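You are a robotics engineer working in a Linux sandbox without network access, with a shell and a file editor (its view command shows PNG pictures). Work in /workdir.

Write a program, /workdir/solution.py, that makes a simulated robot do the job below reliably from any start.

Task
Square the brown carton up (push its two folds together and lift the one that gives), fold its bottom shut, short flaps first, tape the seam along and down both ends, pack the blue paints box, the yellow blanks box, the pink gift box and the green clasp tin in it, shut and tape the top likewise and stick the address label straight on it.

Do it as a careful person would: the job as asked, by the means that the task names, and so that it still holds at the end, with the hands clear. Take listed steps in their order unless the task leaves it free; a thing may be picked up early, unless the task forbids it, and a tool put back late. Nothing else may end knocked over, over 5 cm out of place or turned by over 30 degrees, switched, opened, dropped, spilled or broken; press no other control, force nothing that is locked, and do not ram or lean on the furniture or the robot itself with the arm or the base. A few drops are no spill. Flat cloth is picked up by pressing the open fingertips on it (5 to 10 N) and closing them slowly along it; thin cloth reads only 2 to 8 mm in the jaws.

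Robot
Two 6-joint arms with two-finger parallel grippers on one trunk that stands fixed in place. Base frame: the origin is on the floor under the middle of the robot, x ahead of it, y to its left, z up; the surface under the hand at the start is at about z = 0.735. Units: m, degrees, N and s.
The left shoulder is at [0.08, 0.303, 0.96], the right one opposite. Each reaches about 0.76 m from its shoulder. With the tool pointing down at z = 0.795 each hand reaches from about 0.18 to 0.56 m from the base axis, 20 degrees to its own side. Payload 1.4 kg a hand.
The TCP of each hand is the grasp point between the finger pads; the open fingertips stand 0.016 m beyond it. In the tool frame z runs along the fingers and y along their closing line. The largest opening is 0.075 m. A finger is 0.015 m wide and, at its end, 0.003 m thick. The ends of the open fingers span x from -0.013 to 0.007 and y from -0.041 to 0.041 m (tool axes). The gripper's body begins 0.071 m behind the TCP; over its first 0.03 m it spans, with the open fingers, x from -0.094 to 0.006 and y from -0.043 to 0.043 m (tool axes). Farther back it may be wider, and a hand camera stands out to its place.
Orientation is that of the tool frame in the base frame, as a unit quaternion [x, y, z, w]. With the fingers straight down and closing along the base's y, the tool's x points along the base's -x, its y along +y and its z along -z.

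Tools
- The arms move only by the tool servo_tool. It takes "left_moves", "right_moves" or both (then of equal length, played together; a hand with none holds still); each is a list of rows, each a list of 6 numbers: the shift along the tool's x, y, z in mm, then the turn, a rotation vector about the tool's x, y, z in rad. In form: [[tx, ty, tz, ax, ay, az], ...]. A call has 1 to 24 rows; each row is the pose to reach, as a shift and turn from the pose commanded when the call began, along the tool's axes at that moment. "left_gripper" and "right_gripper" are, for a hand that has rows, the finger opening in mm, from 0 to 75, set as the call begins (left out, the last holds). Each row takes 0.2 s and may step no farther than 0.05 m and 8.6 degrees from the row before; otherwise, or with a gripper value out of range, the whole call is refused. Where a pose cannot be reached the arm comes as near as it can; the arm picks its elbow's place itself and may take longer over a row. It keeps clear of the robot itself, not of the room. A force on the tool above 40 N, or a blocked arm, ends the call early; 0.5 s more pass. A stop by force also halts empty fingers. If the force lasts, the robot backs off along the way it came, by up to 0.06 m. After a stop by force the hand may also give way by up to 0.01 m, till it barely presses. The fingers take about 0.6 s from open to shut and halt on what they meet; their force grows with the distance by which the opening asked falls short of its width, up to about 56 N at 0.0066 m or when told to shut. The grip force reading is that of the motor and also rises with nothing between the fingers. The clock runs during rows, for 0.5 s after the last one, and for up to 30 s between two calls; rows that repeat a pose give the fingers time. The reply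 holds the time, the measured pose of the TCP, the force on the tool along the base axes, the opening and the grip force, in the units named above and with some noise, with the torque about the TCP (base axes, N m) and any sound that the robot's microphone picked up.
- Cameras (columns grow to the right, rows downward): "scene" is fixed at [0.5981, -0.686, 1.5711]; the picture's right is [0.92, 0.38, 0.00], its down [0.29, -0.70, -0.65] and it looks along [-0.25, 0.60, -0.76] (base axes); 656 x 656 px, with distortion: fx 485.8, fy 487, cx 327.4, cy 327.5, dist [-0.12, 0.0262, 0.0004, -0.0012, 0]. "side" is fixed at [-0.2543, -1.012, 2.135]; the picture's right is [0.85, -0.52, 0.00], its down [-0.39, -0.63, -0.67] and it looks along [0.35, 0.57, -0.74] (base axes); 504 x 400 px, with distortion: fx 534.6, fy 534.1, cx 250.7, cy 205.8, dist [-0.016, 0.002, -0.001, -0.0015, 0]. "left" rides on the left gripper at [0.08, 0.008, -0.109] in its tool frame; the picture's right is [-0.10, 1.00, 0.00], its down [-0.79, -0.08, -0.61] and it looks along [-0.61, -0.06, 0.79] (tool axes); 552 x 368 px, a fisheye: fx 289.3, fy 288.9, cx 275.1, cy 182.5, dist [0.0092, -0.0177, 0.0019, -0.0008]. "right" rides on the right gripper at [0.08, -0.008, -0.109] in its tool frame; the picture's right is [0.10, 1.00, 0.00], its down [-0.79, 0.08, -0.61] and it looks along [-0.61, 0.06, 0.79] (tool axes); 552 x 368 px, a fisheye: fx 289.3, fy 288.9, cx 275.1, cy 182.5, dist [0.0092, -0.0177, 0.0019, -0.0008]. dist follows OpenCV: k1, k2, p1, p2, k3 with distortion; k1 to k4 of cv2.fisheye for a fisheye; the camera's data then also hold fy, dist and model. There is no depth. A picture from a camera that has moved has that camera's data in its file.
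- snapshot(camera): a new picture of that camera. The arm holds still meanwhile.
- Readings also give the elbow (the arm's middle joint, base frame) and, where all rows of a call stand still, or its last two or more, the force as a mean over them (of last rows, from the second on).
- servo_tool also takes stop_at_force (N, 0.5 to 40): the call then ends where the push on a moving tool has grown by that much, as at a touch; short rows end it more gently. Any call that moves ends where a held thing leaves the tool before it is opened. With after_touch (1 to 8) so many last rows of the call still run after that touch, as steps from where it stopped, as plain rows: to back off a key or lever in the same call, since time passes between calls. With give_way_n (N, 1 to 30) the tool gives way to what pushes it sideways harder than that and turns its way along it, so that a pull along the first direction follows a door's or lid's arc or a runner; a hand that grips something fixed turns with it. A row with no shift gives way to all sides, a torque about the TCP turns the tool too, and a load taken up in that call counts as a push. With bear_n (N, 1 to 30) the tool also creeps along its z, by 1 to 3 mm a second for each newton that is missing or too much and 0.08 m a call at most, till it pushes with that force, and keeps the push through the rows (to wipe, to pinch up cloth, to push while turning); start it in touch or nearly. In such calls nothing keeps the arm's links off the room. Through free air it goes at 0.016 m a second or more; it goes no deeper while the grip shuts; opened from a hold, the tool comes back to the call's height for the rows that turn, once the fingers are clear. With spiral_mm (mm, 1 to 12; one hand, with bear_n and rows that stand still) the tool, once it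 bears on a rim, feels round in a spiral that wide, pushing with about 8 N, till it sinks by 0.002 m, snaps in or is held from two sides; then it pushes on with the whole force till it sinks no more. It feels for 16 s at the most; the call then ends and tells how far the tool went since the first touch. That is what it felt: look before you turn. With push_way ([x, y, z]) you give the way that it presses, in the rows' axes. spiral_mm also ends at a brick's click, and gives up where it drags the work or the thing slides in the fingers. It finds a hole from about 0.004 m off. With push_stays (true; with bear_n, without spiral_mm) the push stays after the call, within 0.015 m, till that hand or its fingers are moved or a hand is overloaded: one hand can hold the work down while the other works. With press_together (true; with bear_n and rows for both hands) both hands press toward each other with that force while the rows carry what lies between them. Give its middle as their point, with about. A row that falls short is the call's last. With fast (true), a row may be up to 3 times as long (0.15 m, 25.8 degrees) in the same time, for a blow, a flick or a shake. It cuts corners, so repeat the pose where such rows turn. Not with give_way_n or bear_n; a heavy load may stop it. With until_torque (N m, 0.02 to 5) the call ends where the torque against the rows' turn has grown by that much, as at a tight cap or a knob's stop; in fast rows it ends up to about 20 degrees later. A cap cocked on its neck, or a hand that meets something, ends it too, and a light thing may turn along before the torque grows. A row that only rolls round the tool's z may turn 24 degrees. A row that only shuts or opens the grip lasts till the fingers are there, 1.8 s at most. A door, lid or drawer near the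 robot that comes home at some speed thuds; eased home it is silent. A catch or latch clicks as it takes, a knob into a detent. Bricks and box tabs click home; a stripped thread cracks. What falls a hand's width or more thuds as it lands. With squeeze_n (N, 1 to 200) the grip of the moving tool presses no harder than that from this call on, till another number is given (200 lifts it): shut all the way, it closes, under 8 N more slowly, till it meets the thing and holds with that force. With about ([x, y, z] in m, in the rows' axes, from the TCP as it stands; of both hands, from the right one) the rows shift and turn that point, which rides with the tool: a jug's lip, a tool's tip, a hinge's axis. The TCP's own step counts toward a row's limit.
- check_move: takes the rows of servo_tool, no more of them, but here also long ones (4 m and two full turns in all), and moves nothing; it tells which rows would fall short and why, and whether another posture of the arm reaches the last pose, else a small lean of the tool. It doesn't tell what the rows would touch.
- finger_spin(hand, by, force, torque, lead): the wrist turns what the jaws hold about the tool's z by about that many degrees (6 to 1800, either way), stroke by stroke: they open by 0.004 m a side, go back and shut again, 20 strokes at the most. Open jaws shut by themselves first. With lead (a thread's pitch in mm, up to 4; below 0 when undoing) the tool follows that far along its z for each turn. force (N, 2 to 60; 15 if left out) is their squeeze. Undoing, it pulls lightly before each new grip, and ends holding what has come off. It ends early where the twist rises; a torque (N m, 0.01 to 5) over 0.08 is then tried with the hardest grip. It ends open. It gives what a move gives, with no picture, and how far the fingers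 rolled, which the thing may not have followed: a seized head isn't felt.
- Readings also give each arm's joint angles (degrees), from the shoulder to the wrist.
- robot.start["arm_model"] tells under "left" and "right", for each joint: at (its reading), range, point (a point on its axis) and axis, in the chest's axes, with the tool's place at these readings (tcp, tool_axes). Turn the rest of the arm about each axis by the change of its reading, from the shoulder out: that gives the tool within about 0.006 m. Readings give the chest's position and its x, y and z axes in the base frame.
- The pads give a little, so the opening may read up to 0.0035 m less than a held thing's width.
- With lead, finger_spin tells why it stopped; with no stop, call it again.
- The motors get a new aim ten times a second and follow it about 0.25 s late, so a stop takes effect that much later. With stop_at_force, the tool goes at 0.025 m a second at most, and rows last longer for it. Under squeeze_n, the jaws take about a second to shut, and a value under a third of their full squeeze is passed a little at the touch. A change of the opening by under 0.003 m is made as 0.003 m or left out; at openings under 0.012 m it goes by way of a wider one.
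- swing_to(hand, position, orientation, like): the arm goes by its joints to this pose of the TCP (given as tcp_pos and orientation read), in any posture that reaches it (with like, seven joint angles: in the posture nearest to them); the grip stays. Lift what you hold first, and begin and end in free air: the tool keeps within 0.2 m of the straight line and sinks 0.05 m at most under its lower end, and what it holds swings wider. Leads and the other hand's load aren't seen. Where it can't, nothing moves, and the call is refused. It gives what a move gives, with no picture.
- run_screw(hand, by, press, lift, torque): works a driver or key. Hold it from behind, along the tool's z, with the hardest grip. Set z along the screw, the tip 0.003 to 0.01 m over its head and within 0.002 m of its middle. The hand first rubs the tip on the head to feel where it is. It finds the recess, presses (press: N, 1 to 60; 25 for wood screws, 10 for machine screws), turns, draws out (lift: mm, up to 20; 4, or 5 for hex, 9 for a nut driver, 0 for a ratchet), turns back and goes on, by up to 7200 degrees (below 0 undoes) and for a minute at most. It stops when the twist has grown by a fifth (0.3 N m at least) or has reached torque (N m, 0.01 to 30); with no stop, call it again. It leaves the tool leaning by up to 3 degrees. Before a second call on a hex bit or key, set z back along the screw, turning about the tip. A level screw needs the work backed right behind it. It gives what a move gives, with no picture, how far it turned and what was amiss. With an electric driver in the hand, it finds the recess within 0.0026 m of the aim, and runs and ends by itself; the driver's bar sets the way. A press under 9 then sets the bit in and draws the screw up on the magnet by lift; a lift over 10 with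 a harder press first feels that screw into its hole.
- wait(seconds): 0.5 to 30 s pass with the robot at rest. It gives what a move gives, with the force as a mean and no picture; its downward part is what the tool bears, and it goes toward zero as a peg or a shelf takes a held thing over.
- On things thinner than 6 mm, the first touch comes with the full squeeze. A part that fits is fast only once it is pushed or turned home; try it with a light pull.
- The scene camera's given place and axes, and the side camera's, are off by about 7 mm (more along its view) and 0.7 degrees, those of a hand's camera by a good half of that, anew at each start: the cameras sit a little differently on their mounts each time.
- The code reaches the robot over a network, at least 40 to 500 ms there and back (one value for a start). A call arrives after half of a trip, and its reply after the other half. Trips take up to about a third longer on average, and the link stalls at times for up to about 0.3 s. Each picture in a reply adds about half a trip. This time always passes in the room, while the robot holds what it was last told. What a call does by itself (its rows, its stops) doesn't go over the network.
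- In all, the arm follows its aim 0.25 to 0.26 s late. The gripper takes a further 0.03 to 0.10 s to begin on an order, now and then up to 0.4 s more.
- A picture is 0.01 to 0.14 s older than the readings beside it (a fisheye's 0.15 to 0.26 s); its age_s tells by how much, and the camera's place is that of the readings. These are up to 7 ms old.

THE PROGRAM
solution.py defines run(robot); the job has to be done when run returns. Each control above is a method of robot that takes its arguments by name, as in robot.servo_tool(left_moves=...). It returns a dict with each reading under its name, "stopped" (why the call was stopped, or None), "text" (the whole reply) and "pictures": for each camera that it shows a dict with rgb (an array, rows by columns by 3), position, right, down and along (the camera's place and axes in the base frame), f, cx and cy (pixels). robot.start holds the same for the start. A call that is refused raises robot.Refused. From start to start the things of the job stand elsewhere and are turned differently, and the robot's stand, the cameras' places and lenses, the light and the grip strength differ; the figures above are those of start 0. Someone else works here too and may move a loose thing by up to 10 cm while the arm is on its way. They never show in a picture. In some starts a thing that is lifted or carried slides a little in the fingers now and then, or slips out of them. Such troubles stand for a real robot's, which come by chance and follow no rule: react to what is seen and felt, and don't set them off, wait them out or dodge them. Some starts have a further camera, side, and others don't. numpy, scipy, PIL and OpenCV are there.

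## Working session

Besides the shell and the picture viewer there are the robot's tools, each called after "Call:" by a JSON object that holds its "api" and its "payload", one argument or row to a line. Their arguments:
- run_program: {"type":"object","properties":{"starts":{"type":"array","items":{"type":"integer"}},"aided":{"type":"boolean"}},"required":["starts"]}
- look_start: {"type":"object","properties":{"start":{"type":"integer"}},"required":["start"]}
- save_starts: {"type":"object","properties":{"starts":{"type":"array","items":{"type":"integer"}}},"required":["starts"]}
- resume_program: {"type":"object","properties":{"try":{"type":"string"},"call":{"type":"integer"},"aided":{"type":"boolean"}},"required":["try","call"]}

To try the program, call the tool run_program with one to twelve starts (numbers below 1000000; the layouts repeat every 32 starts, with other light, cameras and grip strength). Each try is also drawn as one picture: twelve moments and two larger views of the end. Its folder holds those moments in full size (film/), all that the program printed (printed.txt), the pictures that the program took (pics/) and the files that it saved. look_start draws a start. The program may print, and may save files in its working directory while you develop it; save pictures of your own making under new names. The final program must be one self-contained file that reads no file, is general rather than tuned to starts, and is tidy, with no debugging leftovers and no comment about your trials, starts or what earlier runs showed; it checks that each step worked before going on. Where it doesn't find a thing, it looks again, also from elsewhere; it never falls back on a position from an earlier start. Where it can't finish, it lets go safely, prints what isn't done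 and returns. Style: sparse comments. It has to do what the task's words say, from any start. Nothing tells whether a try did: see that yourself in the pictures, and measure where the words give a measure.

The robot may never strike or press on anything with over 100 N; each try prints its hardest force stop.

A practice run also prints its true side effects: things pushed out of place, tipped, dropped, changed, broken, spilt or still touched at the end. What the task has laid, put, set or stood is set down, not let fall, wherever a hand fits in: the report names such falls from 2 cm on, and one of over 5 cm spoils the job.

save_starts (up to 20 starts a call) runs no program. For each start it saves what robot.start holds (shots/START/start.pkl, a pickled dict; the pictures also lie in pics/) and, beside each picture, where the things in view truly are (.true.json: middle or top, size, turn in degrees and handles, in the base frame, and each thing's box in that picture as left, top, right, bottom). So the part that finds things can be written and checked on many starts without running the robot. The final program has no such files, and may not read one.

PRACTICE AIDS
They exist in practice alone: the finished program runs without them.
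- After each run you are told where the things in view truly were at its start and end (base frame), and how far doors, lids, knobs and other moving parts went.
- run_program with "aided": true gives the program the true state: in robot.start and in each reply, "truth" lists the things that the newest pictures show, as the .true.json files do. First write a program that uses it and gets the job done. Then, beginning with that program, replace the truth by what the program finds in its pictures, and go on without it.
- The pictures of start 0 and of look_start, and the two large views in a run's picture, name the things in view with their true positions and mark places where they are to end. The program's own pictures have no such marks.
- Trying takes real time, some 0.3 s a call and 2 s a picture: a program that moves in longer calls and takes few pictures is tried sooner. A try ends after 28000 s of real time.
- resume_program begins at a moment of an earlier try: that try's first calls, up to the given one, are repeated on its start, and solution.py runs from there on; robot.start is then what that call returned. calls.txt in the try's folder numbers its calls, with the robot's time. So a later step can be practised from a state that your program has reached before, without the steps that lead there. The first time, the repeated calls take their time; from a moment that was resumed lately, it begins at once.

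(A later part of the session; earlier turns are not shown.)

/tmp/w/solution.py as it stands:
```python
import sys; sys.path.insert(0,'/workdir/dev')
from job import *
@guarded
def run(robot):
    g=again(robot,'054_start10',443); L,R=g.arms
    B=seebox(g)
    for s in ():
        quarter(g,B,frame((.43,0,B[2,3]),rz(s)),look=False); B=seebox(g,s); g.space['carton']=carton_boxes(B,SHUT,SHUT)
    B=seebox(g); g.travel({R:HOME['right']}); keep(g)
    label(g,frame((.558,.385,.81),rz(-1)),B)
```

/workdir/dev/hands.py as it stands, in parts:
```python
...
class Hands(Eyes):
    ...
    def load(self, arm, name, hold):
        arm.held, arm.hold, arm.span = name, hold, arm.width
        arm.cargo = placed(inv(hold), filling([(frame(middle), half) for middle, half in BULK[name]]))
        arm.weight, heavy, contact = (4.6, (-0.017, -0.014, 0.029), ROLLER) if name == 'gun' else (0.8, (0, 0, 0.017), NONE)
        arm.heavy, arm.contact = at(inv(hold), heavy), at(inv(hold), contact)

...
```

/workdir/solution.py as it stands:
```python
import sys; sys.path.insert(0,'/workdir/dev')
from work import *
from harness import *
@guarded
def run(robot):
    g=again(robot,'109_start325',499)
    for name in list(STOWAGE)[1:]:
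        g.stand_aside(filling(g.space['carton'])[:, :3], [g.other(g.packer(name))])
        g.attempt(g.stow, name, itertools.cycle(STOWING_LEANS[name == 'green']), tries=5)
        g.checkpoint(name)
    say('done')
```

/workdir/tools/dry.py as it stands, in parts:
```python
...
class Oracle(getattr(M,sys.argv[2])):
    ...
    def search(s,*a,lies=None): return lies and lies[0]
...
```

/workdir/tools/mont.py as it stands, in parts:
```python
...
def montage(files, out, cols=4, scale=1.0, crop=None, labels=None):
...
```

```bash
cd /workdir; cat /tmp/d1.txt | cut -c1-200; python3 tools/build.py clean; cp solution.py old/clean_112.py; mkdir -p old/dev12; cp dev/*.py old/dev12/; wc solution.py; python3 -m pyflakes solution.py 2>&1 | head; grep -n "dbg\|say(\|Spy\|keep(\|open(" solution.py | head; diff old/clean_107.py solution.py | head -150
```

```text
4 983s/16s shut_short:l:arm=-13 shut_short:r:arm=-13 peel_label:l:fixed=-6 
16 1055s/14s shut_short:l:arm=-18 shut_short:r:arm=-18 peel_label:l:fixed=-6 
26 1074s/13s take:l:fixed=1 shut_short:l:arm=-18 shut_short:r:arm=-18 peel_label:l:fixed=-6 
unused: []
twice: {'SHAPES', 'BULK', 'LIES'} lines 2371 longest 155
  2371  15576 121922 solution.py
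python3.13: No module named pyflakes
739c739
<         keep = (inner == f) & (depth > 0.985) & (~alike | bent)
---
>         keep = (inner == f) & (depth > 0.985) & (~alike | bent) & (shape.tints[f] != 'steel')
835a836
> GUN_PLATE = (-0.076, -0.042), (0.06, -0.056), (0.06, -0.013), (0.03, 0.014), (-0.076, 0.014)
896c897
<                       + [('red', [(*p, 0.0545) for p in circle(0, 0, 0.036)])])
---
>                       + [('red', [(*p, 0.0545) for p in circle(0, 0, 0.036)]), ('steel', [(*p, 0.001) for p in GUN_PLATE])])
1272c1273
<         for _ in range(4):
---
>         for _ in range(7):
1278,1279c1279,1282
<                 del self.space[name]
<                 self.lay_flat(name, lie)
---
>                 try:
>                     self.lay_flat(name, lie)
>                 finally:
>                     self.space.pop(name, None)
1304c1307
<         raise Failure(f'the {WORDS[name]} cannot be taken as it lies')
---
>         return None
1307,1312c1310,1316
<         arm, (T, hold, self.spot, S) = self.packer(name), self.righting(name, lie)
<         self.space[name] = bulk_of(name, self.seen[name], lie)
<         try:
<             self.travel({arm: T @ frame((0, 0, -0.06))}, {arm: 0.06 if name == 'gun' else 0.072})
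<         finally:
<             del self.space[name]
---
>         arm, bulk = self.packer(name), self.space.pop(name)
>         plan, self.space[name] = self.righting(name, lie), bulk
>         if plan is None:
>             return self.slide(name, lie)
>         T, hold, self.spot, S = plan
>         self.travel({arm: T @ frame((0, 0, -0.06))}, {arm: 0.06 if name == 'gun' else 0.072})
>         del self.space[name]
1374c1378
<     def on_table(self, name, x):
---
>     def on_table(self, name, x, lie=FLAT):
1376c1380
<         P = filling(bulk_of(name, x))
---
>         P = filling(bulk_of(name, x, lie))
1424,1425c1428,1429
<     def slides(self, name):
<         """Poses of a fingertip on one of the goods, with shifts that bring it nearer or into the open; the best first."""
---
>     def slides(self, name, lie):
>         """Poses of a fingertip on top of a thing, with shifts that bring it nearer or into the open; the best first."""
1428c1432,1434
<         inward, options = unit(vec(0.06 - x[0], 0.3 * arm.side - x[1], 0)), []
---
>         G, options = planar(x) @ lie, []
>         top = vec(*at(G, BULK[name][name == 'gun'][0])[:2], at(G, SHAPES[name].faces)[..., 2].max())
>         inward = unit(vec(0.06 - x[0], 0.3 * arm.side - x[1], 0))
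1431,1432c1437,1438
<             gap = min(clearance(others, filling(bulk_of(name, x + s * shift))) for s in (0.5, 1))
<             gain = min(gap, 0.015) * 3000 + 30 * any(test(planar(x + shift) @ hold) for hold in holds(name, ANY_LEANS))
---
>             gap = min(clearance(others, filling(bulk_of(name, x + s * shift, lie))) for s in (0.5, 1))
>             gain = min(gap, 0.015) * 3000 + 30 * (lie is FLAT and any(test(planar(x + shift) @ hold) for hold in holds(name, ANY_LEANS)))
1434,1435c1440,1441
<                 T = tip(vec(x[0], x[1], TABLE + GOODS[name][2]) - past * unit(shift), down(heading(-inward), lean, roll))
<                 if self.on_table(name, x + shift) and all(roomy(shifted(T, d), 0, 0.004) for d in (NONE, shift)):
---
>                 T = tip(top - past * unit(shift), down(heading(-inward), lean, roll))
>                 if self.on_table(name, x + shift, lie) and all(roomy(shifted(T, d), 0, 0.004) for d in (NONE, shift)):
1439,1441c1445,1447
<     def slide(self, name):
<         """Slide one of the goods that cannot be grasped where it stands under a fingertip, in another posture if it does not follow."""
<         arm, tried = self.packer(name), []
---
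>     def slide(self, name, lie=FLAT):
>         """Slide a thing that cannot be grasped where it is under a fingertip, in another posture if it does not follow."""
>         arm, tried, push = self.packer(name), [], vec(0, 0, -12 if name == 'gun' else -8)
1444c1450
<             T, shift = next(((T, shift) for T, shift in self.slides(name) if all(apart(T, S)[1] > 5 for S in tried)), (None, None))
---
>             T, shift = next(((T, shift) for T, shift in self.slides(name, lie) if all(apart(T, S)[1] > 5 for S in tried)), (None, None))
1450c1456
<             self.note_down(name, self.refit(name, [self.look(arm.name)], x, 0.025), 0.5, 0.3)
---
>             self.note_down(name, self.refit(name, [self.look(arm.name)], x, 0.025, lie), 0.5, 0.3)
1453,1454c1459,1460
<             self.bear({arm: -8 * UP})
<             self.move({arm: shifted(T, shift)}, step=0.012, push={arm: 2 * unit(shift) - 8 * UP})
---
>             self.bear({arm: push})
>             self.move({arm: shifted(T, shift)}, step=0.012, push={arm: push - push[2] / 4 * unit(shift)})
1457c1463
<             self.seen[name], self.space[name] = x + shift, bulk_of(name, x + shift)
---
>             self.seen[name], self.space[name] = x + shift, bulk_of(name, x + shift, lie)
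1459,1460c1465
<             self.search(name)
<             if (self.seen[name] - x)[:2] @ unit(shift)[:2] > 0.02:
---
>             if self.search(name, lies=[lie] if lie is FLAT else LIES[name]) is not lie or (self.seen[name] - x)[:2] @ unit(shift)[:2] > 0.02:
1564c1569
<         for _ in range(4):
---
>         for _ in range(6):
1575c1580,1584
<             self.take(R, 'gun', hold)
---
>             if R.room(planar(self.seen['gun']) @ hold) < -4:
>                 self.home.setdefault('gun', self.seen['gun'])
>                 self.slide('gun')
>             else:
>                 self.take(R, 'gun', hold)
2106c2115
<         self.attempt(self.tape_end, 0.055, packed, tries=4)
---
>         self.attempt(self.tape_end, 0.055, packed, tries=7)
2109c2118
<         self.attempt(self.tape_end, -0.02, tries=4)
---
>         self.attempt(self.tape_end, -0.02, tries=7)
2119a2129
> STOWING_LEANS = (28, 24, 31), (10, 7, 13)
2207c2217
<     def stow(self, name):
---
>     def stow(self, name, leans):
2217a2228,2230
>         # The hand and its camera only fit between the short flaps at about this lean.
>         pitch = arm.side * (next(leans) - np.degrees(np.arccos(-hold[2, 2])))
> 
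2219c2232,2237
<             return arm.within(F @ frame((x, y, z), rx(tilt * share)) @ hold, margin)
---
>             return arm.within(F @ frame((x, y, z), rx(tilt * share) @ ry(pitch)) @ hold, margin)
> 
>         def check():
>             if arm.lag[2] > 0.017 or np.hypot(*arm.lag[:2]) > 0.025:
>                 self.move({arm: way[::-1]}, step=0.02)
>                 raise Failure(f'the {WORDS[name]} does not go in')
2221c2239
<         z += 0.025 * abs(np.sin(np.radians(tilt)))
---
>         z += 0.025 * abs(np.sin(np.radians(tilt))) + GOODS[name][0] / 2 * abs(np.sin(np.radians(pitch)))
2227,2230c2245,2249
<         self.move({arm: [pose(x + 0.002, y, z + 0.01), pose(x, y, z - 0.002)]}, step=0.011)
<         if arm.lag[2] > 0.017 or np.hypot(*arm.lag[:2]) > 0.025:
```

Call:
{"api": "run_program", "payload": {
  "starts": [352,353,354,360,362,364]
}}

```text
start 352: the program ran to its end; ended at 1480 s after 900 calls; force stops 0; side effects: none; picture: runs/112_start352/film.png
truly, at the start (base frame, m): blue paints box middle [0.33, 0.334, 0.754], turned -118.0 degrees; brown carton inside top [0.43, 0.16, 0.813], turned -104.0 degrees; yellow blanks box middle [0.432, 0.437, 0.752], turned 83.0 degrees; pink gift box middle [0.34, 0.551, 0.749], turned -115.0 degrees; green clasp tin middle [0.354, -0.424, 0.752], turned -178.0 degrees; address label middle [0.608, 0.312, 0.81], turned -91.0 degrees; brown carton back bottom flap middle [0.352, 0.025, 0.746], turned to 0.0 degrees (shut 90.0, open 0.0); brown carton right bottom flap middle [0.348, -0.01, 0.739], turned to -0.0 degrees (shut 90.0, open 0.0); brown carton right wall middle [0.43, -0.03, 0.739], turned to 2.0 degrees (shut 90.0, open 0.0); brown carton back wall middle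 [0.439, 0.004, 0.746], turned to 178.0 degrees (shut 90.0, open 0.0); brown carton left bottom flap middle [0.399, 0.204, 0.743], turned to 0.0 degrees (shut 90.0, open 0.0); brown carton front bottom flap middle [0.387, 0.17, 0.737], turned to 0.0 degrees (shut 90.0, open 0.0); brown carton right top flap middle [0.513, -0.05, 0.739], turned to -0.0 degrees (shut 90.0, open 0.0); brown carton left wall middle [0.482, 0.184, 0.743], turned to 2.0 degrees (shut 90.0, open 0.0); brown carton back top flap middle [0.525, -0.017, 0.746], turned to 0.0 degrees (shut 90.0, open 0.0); red tape gun middle [0.423, -0.288, 0.764], turned 10.0 degrees
truly, at the end (base frame, m): brown carton middle [0.358, -0.025, 0.787], turned 112.0 degrees; address label middle [0.456, 0.01, 0.84], turned -159.0 degrees; red tape gun middle [0.422, -0.29, 0.764], turned 10.0 degrees; brown carton front top flap middle [0.393, -0.011, 0.838], turned to 89.9 degrees (shut 90.0, open 0.0); brown carton back top flap middle [0.466, 0.016, 0.838], turned to 90.2 degrees (shut 90.0, open 0.0); brown carton back wall middle [0.501, 0.031, 0.787], turned to 89.2 degrees (shut 90.0, open 0.0)
truly, parts that move: brown carton back bottom flap turns from 90 (shut) to 0 (open) degrees: 0 at the start, -15.7 to 90.5 on the way, 90 at the end; brown carton right bottom flap turns from 90 (shut) to 0 (open) degrees: -0 at the start, -0 to 172 on the way, 89.7 at the end; brown carton right wall turns from 90 (shut) to 0 (open) degrees: 2 at the start, 2 to 135 on the way, 90.8 at the end; brown carton back wall turns from 90 (shut) to 0 (open) degrees: 178 at the start, 45 to 178 on the way, 89.2 at the end; brown carton left bottom flap turns from 90 (shut) to 0 (open) degrees: 0 at the start, 0 to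 172 on the way, 89.7 at the end; brown carton front bottom flap turns from 90 (shut) to 0 (open) degrees: 0 at the start, -8.1 to 90.4 on the way, 90 at the end; brown carton right top flap turns from 90 (shut) to 0 (open) degrees: -0 at the start, -1.5 to 112 on the way, 90 at the end; brown carton left wall turns from 90 (shut) to 0 (open) degrees: 2 at the start, 2 to 135 on the way, 90.8 at the end
The carton is packed, sealed and labelled.

start 353: the program ran to its end; ended at 1855 s after 1016 calls; force stops 0; side effects: none; picture: runs/112_start353/film.png
truly, at the start (base frame, m): brown carton middle [0.442, 0.19, 0.737], turned -80.0 degrees; blue paints box middle [0.641, 0.57, 0.754], turned 47.0 degrees; brown carton inside top [0.398, 0.182, 0.813], turned -80.0 degrees; yellow blanks box middle [0.499, 0.399, 0.752], turned 92.0 degrees; pink gift box middle [0.501, 0.567, 0.749], turned -93.0 degrees; green clasp tin middle [0.568, -0.356, 0.752], turned 75.0 degrees; address label middle [0.67, 0.406, 0.81], turned -90.0 degrees; brown carton back bottom flap middle [0.381, 0.027, 0.746], turned to 0.0 degrees (shut 90.0, open 0.0); brown carton right bottom flap middle [0.391, -0.007, 0.739], turned to -0.0 degrees (shut 90.0, open 0.0); brown carton left bottom flap middle [0.353, 0.21, 0.743], turned to 0.0 degrees (shut 90.0, open 0.0); brown carton front bottom flap middle [0.355, 0.175, 0.737], turned to 0.0 degrees (shut 90.0, open 0.0); brown carton back wall middle [0.468, 0.043, 0.746], turned to 178.0 degrees (shut 90.0, open 0.0); brown carton right wall middle [0.474, 0.008, 0.739], turned to 2.0 degrees (shut 90.0, open 0.0); brown carton left wall middle [0.436, 0.225, 0.743], turned to 2.0 degrees (shut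 90.0, open 0.0); brown carton left top flap middle [0.52, 0.239, 0.743], turned to 0.0 degrees (shut 90.0, open 0.0); brown carton back top flap middle [0.556, 0.058, 0.746], turned to 0.0 degrees (shut 90.0, open 0.0)
truly, at the end (base frame, m): brown carton middle [0.355, -0.028, 0.787], turned 113.0 degrees; address label middle [0.444, 0.011, 0.84], turned -158.0 degrees; brown carton right top flap middle [0.398, 0.068, 0.834], turned to 89.9 degrees (shut 90.0, open 0.0); brown carton right wall middle [0.384, 0.103, 0.787], turned to 91.0 degrees (shut 90.0, open 0.0); brown carton left top flap middle [0.456, -0.068, 0.832], turned to 93.7 degrees (shut 90.0, open 0.0); brown carton front top flap middle [0.391, -0.014, 0.838], turned to 90.1 degrees (shut 90.0, open 0.0); brown carton left wall middle [0.47, -0.103, 0.787], turned to 91.0 degrees (shut 90.0, open 0.0); brown carton back top flap middle [0.463, 0.014, 0.838], turned to 90.2 degrees (shut 90.0, open 0.0); red tape gun middle [0.545, -0.213, 0.764], turned 4.0 degrees; brown carton back wall middle [0.498, 0.029, 0.787], turned to 89.0 degrees (shut 90.0, open 0.0)
truly, parts that move: brown carton back bottom flap turns from 90 (shut) to 0 (open) degrees: 0 at the start, -16.3 to 90.7 on the way, 90 at the end; brown carton right bottom flap turns from 90 (shut) to 0 (open) degrees: -0 at the start, -0 to 172 on the way, 89.7 at the end; brown carton left bottom flap turns from 90 (shut) to 0 (open) degrees: 0 at the start, 0 to 170 on the way, 89.7 at the end; brown carton front bottom flap turns from 90 (shut) to 0 (open) degrees: 0 at the start, -7.8 to 90.5 on the way, 90 at the end; brown carton back wall turns from 90 (shut) to 0 (open) degrees: 178 at the start, 45 to 178 on the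 way, 89 at the end; brown carton right wall turns from 90 (shut) to 0 (open) degrees: 2 at the start, 2 to 135 on the way, 91 at the end; brown carton left wall turns from 90 (shut) to 0 (open) degrees: 2 at the start, 2 to 135 on the way, 91 at the end; brown carton left top flap turns from 90 (shut) to 0 (open) degrees: 0 at the start, 0 to 172 on the way, 93.7 at the end
The carton is packed, sealed and labelled.

start 354: the program ran to its end; ended at 1486 s after 934 calls; force stops 0; side effects: none; picture: runs/112_start354/film.png
truly, at the start (base frame, m): brown carton middle [0.438, 0.128, 0.737], turned -79.0 degrees; blue paints box middle [0.477, 0.289, 0.754], turned 2.0 degrees; brown carton inside top [0.394, 0.12, 0.813], turned -79.0 degrees; yellow blanks box middle [0.351, 0.314, 0.752], turned 33.0 degrees; pink gift box middle [0.495, 0.42, 0.749], turned 23.0 degrees; green clasp tin middle [0.333, -0.434, 0.752], turned -71.0 degrees; address label middle [0.596, 0.354, 0.81], turned -83.0 degrees; brown carton back bottom flap middle [0.379, -0.035, 0.746], turned to 0.0 degrees (shut 90.0, open 0.0); brown carton left bottom flap middle [0.348, 0.147, 0.743], turned to 0.0 degrees (shut 90.0, open 0.0); brown carton right bottom flap middle [0.389, -0.069, 0.739], turned to -0.0 degrees (shut 90.0, open 0.0); brown carton front bottom flap middle [0.35, 0.112, 0.737], turned to 0.0 degrees (shut 90.0, open 0.0); brown carton left wall middle [0.431, 0.163, 0.743], turned to 2.0 degrees (shut 90.0, open 0.0); brown carton back wall middle [0.466, -0.019, 0.746], turned to 178.0 degrees (shut 90.0, open 0.0); brown carton right wall middle [0.472, -0.053, 0.739], turned to 2.0 degrees (shut 90.0, open 0.0); brown carton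 left top flap middle [0.514, 0.179, 0.743], turned to 0.0 degrees (shut 90.0, open 0.0); brown carton front top flap middle [0.525, 0.145, 0.737], turned to 0.0 degrees (shut 90.0, open 0.0)
truly, at the end (base frame, m): brown carton middle [0.363, -0.031, 0.787], turned 113.0 degrees; address label middle [0.454, 0.005, 0.84], turned -158.0 degrees; brown carton right top flap middle [0.404, 0.064, 0.834], turned to 90.0 degrees (shut 90.0, open 0.0); brown carton front top flap middle [0.398, -0.016, 0.838], turned to 90.2 degrees (shut 90.0, open 0.0); brown carton back top flap middle [0.471, 0.01, 0.838], turned to 90.3 degrees (shut 90.0, open 0.0); brown carton back wall middle [0.506, 0.025, 0.787], turned to 88.0 degrees (shut 90.0, open 0.0); label feeder middle [0.622, 0.357, 0.772], turned -83.0 degrees
truly, parts that move: brown carton back bottom flap turns from 90 (shut) to 0 (open) degrees: 0 at the start, -16.1 to 90.4 on the way, 90 at the end; brown carton left bottom flap turns from 90 (shut) to 0 (open) degrees: 0 at the start, 0 to 172 on the way, 89.7 at the end; brown carton right bottom flap turns from 90 (shut) to 0 (open) degrees: -0 at the start, -0 to 172 on the way, 89.7 at the end; brown carton front bottom flap turns from 90 (shut) to 0 (open) degrees: 0 at the start, -8.1 to 90.4 on the way, 90 at the end; brown carton left wall turns from 90 (shut) to 0 (open) degrees: 2 at the start, 2 to 135 on the way, 92 at the end; brown carton back wall turns from 90 (shut) to 0 (open) degrees: 178 at the start, 45 to 178 on the way, 88 at the end; brown carton right wall turns from 90 (shut) to 0 (open) degrees: 2 at the start, 2 to 135 on the way, 92 at the end; brown carton left top flap turns from 90 (shut) to 0 (open) degrees: 0 at the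 start, 0 to 172 on the way, 91.3 at the end
The carton is packed, sealed and labelled.

start 360: the program ran to its end; ended at 1621 s after 952 calls; force stops 0; side effects: none; picture: runs/112_start360/film.png
truly, at the start (base frame, m): brown carton middle [0.473, -0.026, 0.737], turned -90.0 degrees; blue paints box middle [0.361, 0.397, 0.754], turned 129.0 degrees; brown carton inside top [0.428, -0.026, 0.813], turned -90.0 degrees; yellow blanks box middle [0.347, 0.146, 0.752], turned 126.0 degrees; pink gift box middle [0.492, 0.169, 0.749], turned 15.0 degrees; green clasp tin middle [0.457, -0.54, 0.752], turned 143.0 degrees; address label middle [0.608, 0.234, 0.81], turned -90.0 degrees; brown carton back bottom flap middle [0.384, -0.176, 0.746], turned to 0.0 degrees (shut 90.0, open 0.0); brown carton front bottom flap middle [0.384, -0.026, 0.737], turned to 0.0 degrees (shut 90.0, open 0.0); brown carton left bottom flap middle [0.388, 0.009, 0.743], turned to 0.0 degrees (shut 90.0, open 0.0); label feeder middle [0.634, 0.234, 0.772], turned -90.0 degrees; brown carton right bottom flap middle [0.388, -0.211, 0.739], turned to -0.0 degrees (shut 90.0, open 0.0); brown carton left wall middle [0.473, 0.009, 0.743], turned to 2.0 degrees (shut 90.0, open 0.0); brown carton back wall middle [0.473, -0.176, 0.746], turned to 178.0 degrees (shut 90.0, open 0.0); brown carton left top flap middle [0.558, 0.009, 0.743], turned to 0.0 degrees (shut 90.0, open 0.0); brown carton right wall middle [0.473, -0.211, 0.739], turned to 2.0 degrees (shut 90.0, open 0.0)
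truly, at the end (base frame, m): brown carton middle [0.35, -0.025, 0.787], turned 113.0 degrees; address label middle [0.444, 0.013, 0.84], turned -159.0 degrees; brown carton right top flap middle [0.391, 0.07, 0.834], turned to 90.0 degrees (shut 90.0, open 0.0); brown carton right wall middle [0.377, 0.106, 0.787], turned to 91.9 degrees (shut 90.0, open 0.0); brown carton front top flap middle [0.385, -0.01, 0.838], turned to 90.2 degrees (shut 90.0, open 0.0); brown carton back top flap middle [0.458, 0.016, 0.838], turned to 90.3 degrees (shut 90.0, open 0.0); brown carton back wall middle [0.493, 0.031, 0.787], turned to 88.1 degrees (shut 90.0, open 0.0)
truly, parts that move: brown carton back bottom flap turns from 90 (shut) to 0 (open) degrees: 0 at the start, -15.8 to 90.5 on the way, 90 at the end; brown carton front bottom flap turns from 90 (shut) to 0 (open) degrees: 0 at the start, -7.5 to 90.4 on the way, 90 at the end; brown carton left bottom flap turns from 90 (shut) to 0 (open) degrees: 0 at the start, 0 to 172 on the way, 89.7 at the end; brown carton right bottom flap turns from 90 (shut) to 0 (open) degrees: -0 at the start, -0 to 172 on the way, 89.7 at the end; brown carton left wall turns from 90 (shut) to 0 (open) degrees: 2 at the start, 2 to 135 on the way, 91.9 at the end; brown carton back wall turns from 90 (shut) to 0 (open) degrees: 178 at the start, 45 to 178 on the way, 88.1 at the end; brown carton left top flap turns from 90 (shut) to 0 (open) degrees: 0 at the start, 0 to 172 on the way, 92.4 at the end; brown carton right wall turns from 90 (shut) to 0 (open) degrees: 2 at the start, 2 to 135 on the way, 91.9 at the end
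The carton is packed, sealed and labelled.

start 362: the program ran to its end; ended at 1430 s after 992 calls; force stops 0; side effects: none; picture: runs/112_start362/film.png
truly, at the start (base frame, m): brown carton middle [0.423, 0.124, 0.737], turned -90.0 degrees; blue paints box middle [0.332, 0.482, 0.754], turned -51.0 degrees; brown carton inside top [0.378, 0.124, 0.813], turned -90.0 degrees; yellow blanks box middle [0.291, 0.311, 0.752], turned 64.0 degrees; pink gift box middle [0.424, 0.381, 0.749], turned 3.0 degrees; green clasp tin middle [0.391, -0.422, 0.752], turned -113.0 degrees; address label middle [0.558, 0.384, 0.81], turned -90.0 degrees; brown carton back bottom flap middle [0.334, -0.026, 0.746], turned to 0.0 degrees (shut 90.0, open 0.0); brown carton right bottom flap middle [0.338, -0.061, 0.739], turned to -0.0 degrees (shut 90.0, open 0.0); brown carton back wall middle [0.423, -0.026, 0.746], turned to 178.0 degrees (shut 90.0, open 0.0); brown carton front bottom flap middle [0.334, 0.124, 0.737], turned to 0.0 degrees (shut 90.0, open 0.0); brown carton right wall middle [0.423, -0.061, 0.739], turned to 2.0 degrees (shut 90.0, open 0.0); brown carton left bottom flap middle [0.338, 0.159, 0.743], turned to 0.0 degrees (shut 90.0, open 0.0); brown carton left wall middle [0.423, 0.159, 0.743], turned to 2.0 degrees (shut 90.0, open 0.0); brown carton back top flap middle [0.512, -0.026, 0.746], turned to 0.0 degrees (shut 90.0, open 0.0); brown carton right top flap middle [0.508, -0.061, 0.739], turned to -0.0 degrees (shut 90.0, open 0.0)
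truly, at the end (base frame, m): brown carton middle [0.365, -0.024, 0.787], turned 112.0 degrees; address label middle [0.464, 0.013, 0.84], turned -158.0 degrees; brown carton right top flap middle [0.408, 0.072, 0.834], turned to 89.9 degrees (shut 90.0, open 0.0); red tape gun middle [0.459, -0.255, 0.764], turned 0.0 degrees; brown carton right wall middle [0.395, 0.108, 0.787], turned to 91.1 degrees (shut 90.0, open 0.0); brown carton left top flap middle [0.466, -0.064, 0.833], turned to 91.4 degrees (shut 90.0, open 0.0); brown carton front top flap middle [0.401, -0.009, 0.838], turned to 89.8 degrees (shut 90.0, open 0.0); brown carton left wall middle [0.479, -0.1, 0.787], turned to 91.1 degrees (shut 90.0, open 0.0); brown carton back top flap middle [0.473, 0.017, 0.838], turned to 90.2 degrees (shut 90.0, open 0.0); label feeder middle [0.584, 0.384, 0.772], turned -90.0 degrees; brown carton back wall middle [0.509, 0.032, 0.787], turned to 88.9 degrees (shut 90.0, open 0.0)
truly, parts that move: brown carton back bottom flap turns from 90 (shut) to 0 (open) degrees: 0 at the start, -16.1 to 90.5 on the way, 90 at the end; brown carton right bottom flap turns from 90 (shut) to 0 (open) degrees: -0 at the start, -0 to 172 on the way, 89.7 at the end; brown carton back wall turns from 90 (shut) to 0 (open) degrees: 178 at the start, 45 to 178 on the way, 88.9 at the end; brown carton front bottom flap turns from 90 (shut) to 0 (open) degrees: 0 at the start, -7 to 90.4 on the way, 90 at the end; brown carton right wall turns from 90 (shut) to 0 (open) degrees: 2 at the start, 2 to 135 on the way, 91.1 at the end; brown carton left bottom flap turns from 90 (shut) to 0 (open) degrees: 0 at the start, 0 to 172 on the way, 89.7 at the end; brown carton left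 wall turns from 90 (shut) to 0 (open) degrees: 2 at the start, 2 to 135 on the way, 91.1 at the end; brown carton back top flap turns from 90 (shut) to 0 (open) degrees: 0 at the start, -15.7 to 90.4 on the way, 90.2 at the end
The carton is packed, sealed and labelled.

start 364: the program ran to its end; ended at 1774 s after 920 calls; force stops 0; side effects: none; picture: runs/112_start364/film.png
truly, at the start (base frame, m): blue paints box middle [0.294, 0.519, 0.754], turned 116.0 degrees; brown carton inside top [0.479, 0.126, 0.813], turned -162.0 degrees; yellow blanks box middle [0.398, 0.447, 0.752], turned -150.0 degrees; pink gift box middle [0.239, 0.329, 0.749], turned -172.0 degrees; green clasp tin middle [0.343, -0.373, 0.752], turned 104.0 degrees; address label middle [0.508, 0.384, 0.81], turned -90.0 degrees; red tape gun middle [0.396, -0.252, 0.764], turned 2.0 degrees; label feeder middle [0.534, 0.384, 0.772], turned -90.0 degrees; brown carton back bottom flap middle [0.323, 0.12, 0.746], turned to 0.0 degrees (shut 90.0, open 0.0); brown carton front bottom flap middle [0.465, 0.168, 0.737], turned to 0.0 degrees (shut 90.0, open 0.0); brown carton right bottom flap middle [0.291, 0.106, 0.739], turned to -0.0 degrees (shut 90.0, open 0.0); brown carton left bottom flap middle [0.499, 0.175, 0.743], turned to 0.0 degrees (shut 90.0, open 0.0); brown carton back wall middle [0.351, 0.036, 0.746], turned to 178.0 degrees (shut 90.0, open 0.0); brown carton right wall middle [0.317, 0.025, 0.739], turned to 2.0 degrees (shut 90.0, open 0.0); brown carton left wall middle [0.526, 0.094, 0.743], turned to 2.0 degrees (shut 90.0, open 0.0); brown carton right top flap middle [0.344, -0.056, 0.739], turned to -0.0 degrees (shut 90.0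, open 0.0)
truly, at the end (base frame, m): brown carton middle [0.353, -0.032, 0.787], turned 113.0 degrees; address label middle [0.449, 0.005, 0.84], turned -158.0 degrees; brown carton right top flap middle [0.396, 0.066, 0.834], turned to 89.9 degrees (shut 90.0, open 0.0); red tape gun middle [0.394, -0.251, 0.764], turned 3.0 degrees; label feeder middle [0.534, 0.384, 0.772], turned -90.0 degrees; brown carton front top flap middle [0.389, -0.017, 0.838], turned to 90.0 degrees (shut 90.0, open 0.0); brown carton back top flap middle [0.46, 0.012, 0.838], turned to 90.2 degrees (shut 90.0, open 0.0); brown carton back wall middle [0.495, 0.027, 0.787], turned to 89.8 degrees (shut 90.0, open 0.0)
truly, parts that move: brown carton back bottom flap turns from 90 (shut) to 0 (open) degrees: 0 at the start, -15 to 90.7 on the way, 90 at the end; brown carton front bottom flap turns from 90 (shut) to 0 (open) degrees: 0 at the start, -7.3 to 90.6 on the way, 90 at the end; brown carton right bottom flap turns from 90 (shut) to 0 (open) degrees: -0 at the start, -0 to 172 on the way, 89.7 at the end; brown carton left bottom flap turns from 90 (shut) to 0 (open) degrees: 0 at the start, 0 to 172 on the way, 89.7 at the end; brown carton back wall turns from 90 (shut) to 0 (open) degrees: 178 at the start, 45 to 178 on the way, 89.8 at the end; brown carton right wall turns from 90 (shut) to 0 (open) degrees: 2 at the start, 2 to 135 on the way, 90.2 at the end; brown carton left wall turns from 90 (shut) to 0 (open) degrees: 2 at the start, 2 to 135 on the way, 90.2 at the end; brown carton right top flap turns from 90 (shut) to 0 (open) degrees: -0 at the start, -0.1 to 112.1 on the way, 89.9 at the end
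The carton is packed, sealed and labelled.
```

```bash
cd /workdir; python3 tools/endv.py /tmp/e.png 112_start352 112_start353 112_start354 112_start360 112_start362 112_start364; cat tools/endv.py
```

```text
"""montage of the program's own scene pictures: after the bottom is taped, when packed, at the end"""
import sys,glob,json,cv2,numpy as np,re
sys.path.insert(0,'tools'); from mont import montage
ims=[];labs=[]
for run in sys.argv[2:]:
    files=sorted(glob.glob(f'runs/{run}/pics/*_scene.png'),key=lambda f:int(re.search(r'/(\d+)_',f[f.rindex('/'):])[1]))
    for share in (0.44,0.5,0.66,0.70,1.0):
        f=files[min(len(files)-1,int(share*len(files)))]
        d=json.load(open(f[:-4]+'.json')) if glob.glob(f[:-4]+'.json') else json.load(open(files[0][:-4]+'.json'))
        p=np.array([0.43,0,0.82])-d['position']; z=p@d['along']; fx=d.get('f',d.get('fx'))
        u,v=d['cx']+fx*(p@d['right'])/z,d['cy']+fx*(p@d['down'])/z; r=int(fx*0.17/z)
        im=cv2.copyMakeBorder(cv2.imread(f),200,200,200,200,cv2.BORDER_CONSTANT)
        ims.append(cv2.resize(im[int(v)+200-r:int(v)+200+r,int(u)+200-r:int(u)+200+r],(256,256),interpolation=cv2.INTER_CUBIC)); labs.append(run[-8:]+' '+f.split('/')[-1][:-10])
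montage(ims,sys.argv[1],5,1.0,None,labs)
```

View /tmp/e.png

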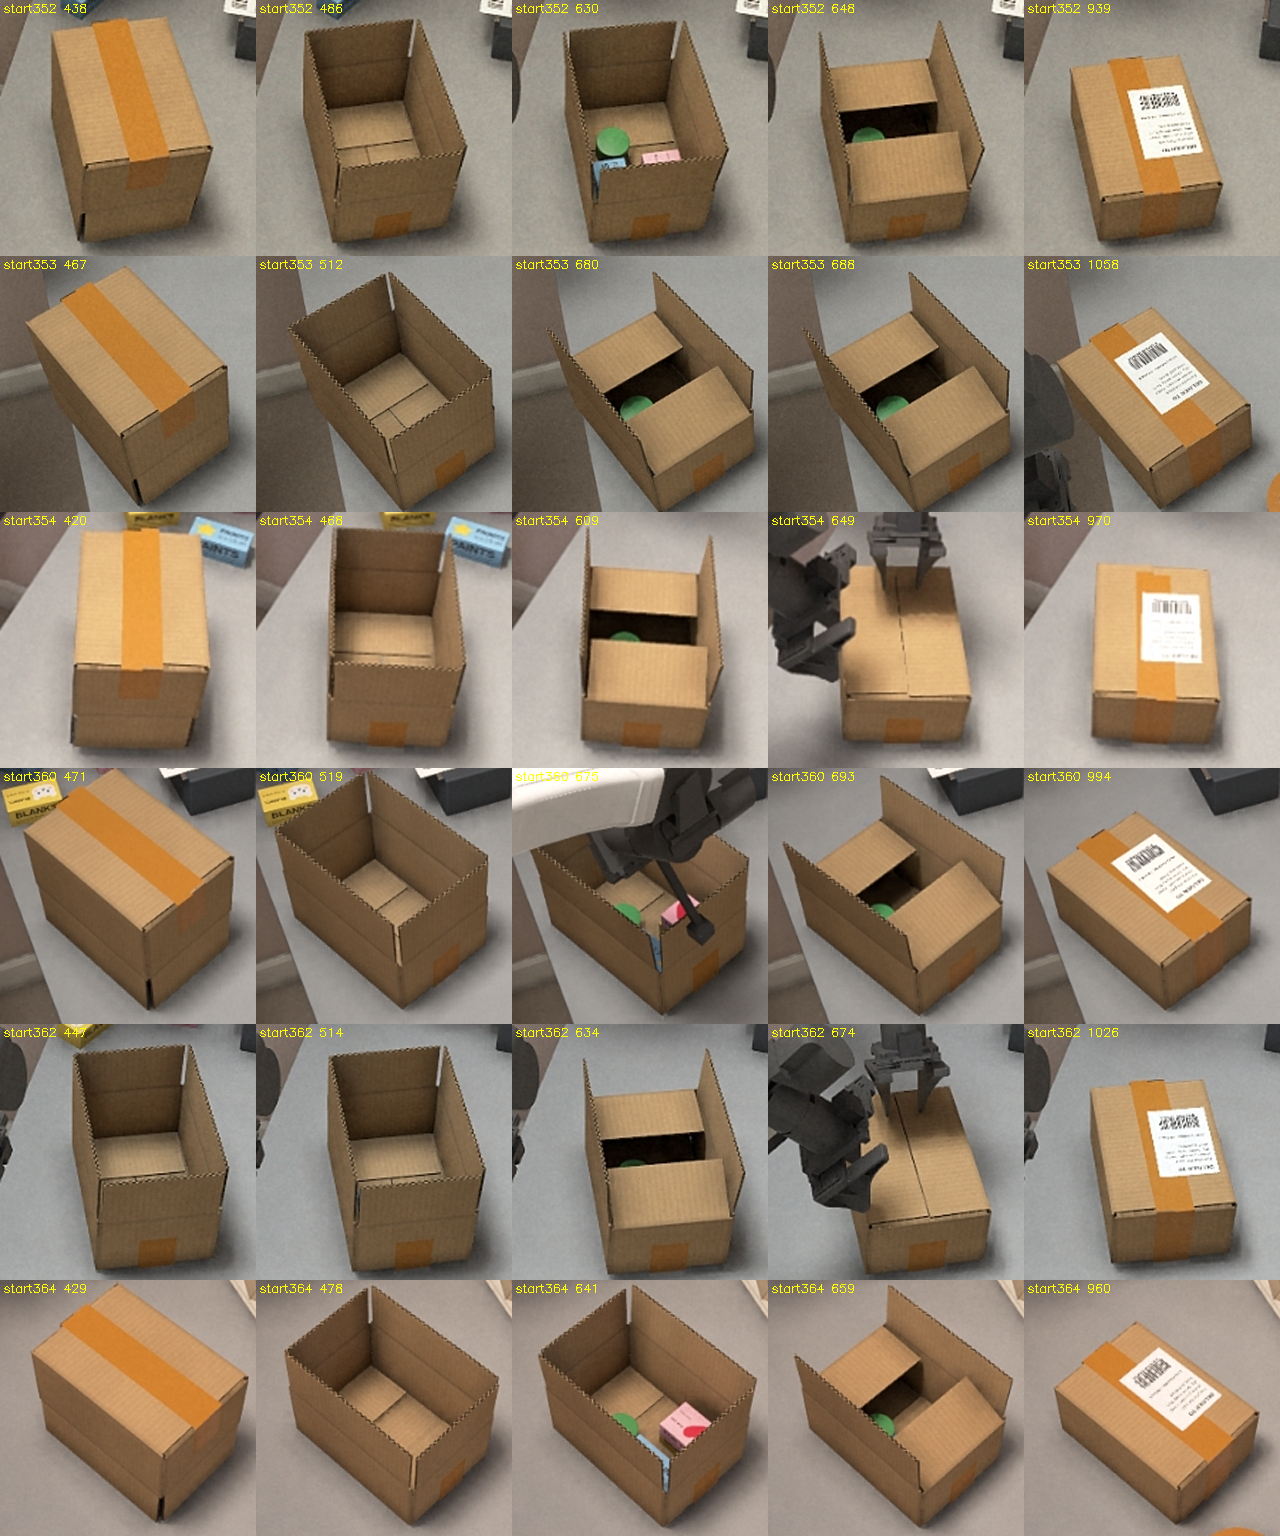

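```bash
cd /workdir; ls runs/112_start354/pics | grep -c side; ls runs/112_start354/pics/*.png | sort -t/ -k4 -n | tail -40 | xargs -n1 basename | tr '\n' ' '; python3 - <<'EOF'
import glob,re,cv2,json,numpy as np,sys
sys.path.insert(0,'tools'); from mont import montage
run='112_start354'
files=sorted(glob.glob(f'runs/{run}/pics/*_scene.png'),key=lambda f:int(re.search(r'/(\d+)_',f[f.rindex('/'):])[1]))
ims=[];labs=[]
for f in [f for f in files if int(re.search(r'/(\d+)_',f[f.rindex('/'):])[1])>660][::2][-20:]:
    d=json.load(open(f[:-4]+'.json')) if glob.glob(f[:-4]+'.json') else json.load(open(files[0][:-4]+'.json'))
    p=np.array([0.43,0,0.82])-d['position']; z=p@d['along']; fx=d.get('f',d.get('fx'))
    u,v=d['cx']+fx*(p@d['right'])/z,d['cy']+fx*(p@d['down'])/z; r=int(fx*0.15/z)
    im=cv2.copyMakeBorder(cv2.imread(f),200,200,200,200,cv2.BORDER_CONSTANT)
    ims.append(cv2.resize(im[int(v)+200-r:int(v)+200+r,int(u)+200-r:int(u)+200+r],(320,320),interpolation=cv2.INTER_CUBIC)); labs.append(f.split('/')[-1][:-10])
montage(ims,'/tmp/z.png',5,1.0,None,labs)
EOF
```

```text
162
753_side.png 766_scene.png 767_side.png 770_scene.png 771_side.png 782_scene.png 783_side.png 795_scene.png 796_side.png 806_scene.png 807_side.png 809_scene.png 810_side.png 811_scene.png 812_side.png 813_scene.png 814_side.png 819_scene.png 820_side.png 825_right.png 861_right.png 866_scene.png 867_side.png 868_scene.png 869_side.png 870_scene.png 871_side.png 888_right.png 908_right.png 909_scene.png 910_side.png 911_scene.png 912_side.png 915_left.png 924_scene.png 925_side.png 968_scene.png 969_side.png 970_scene.png 971_side.png 
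```

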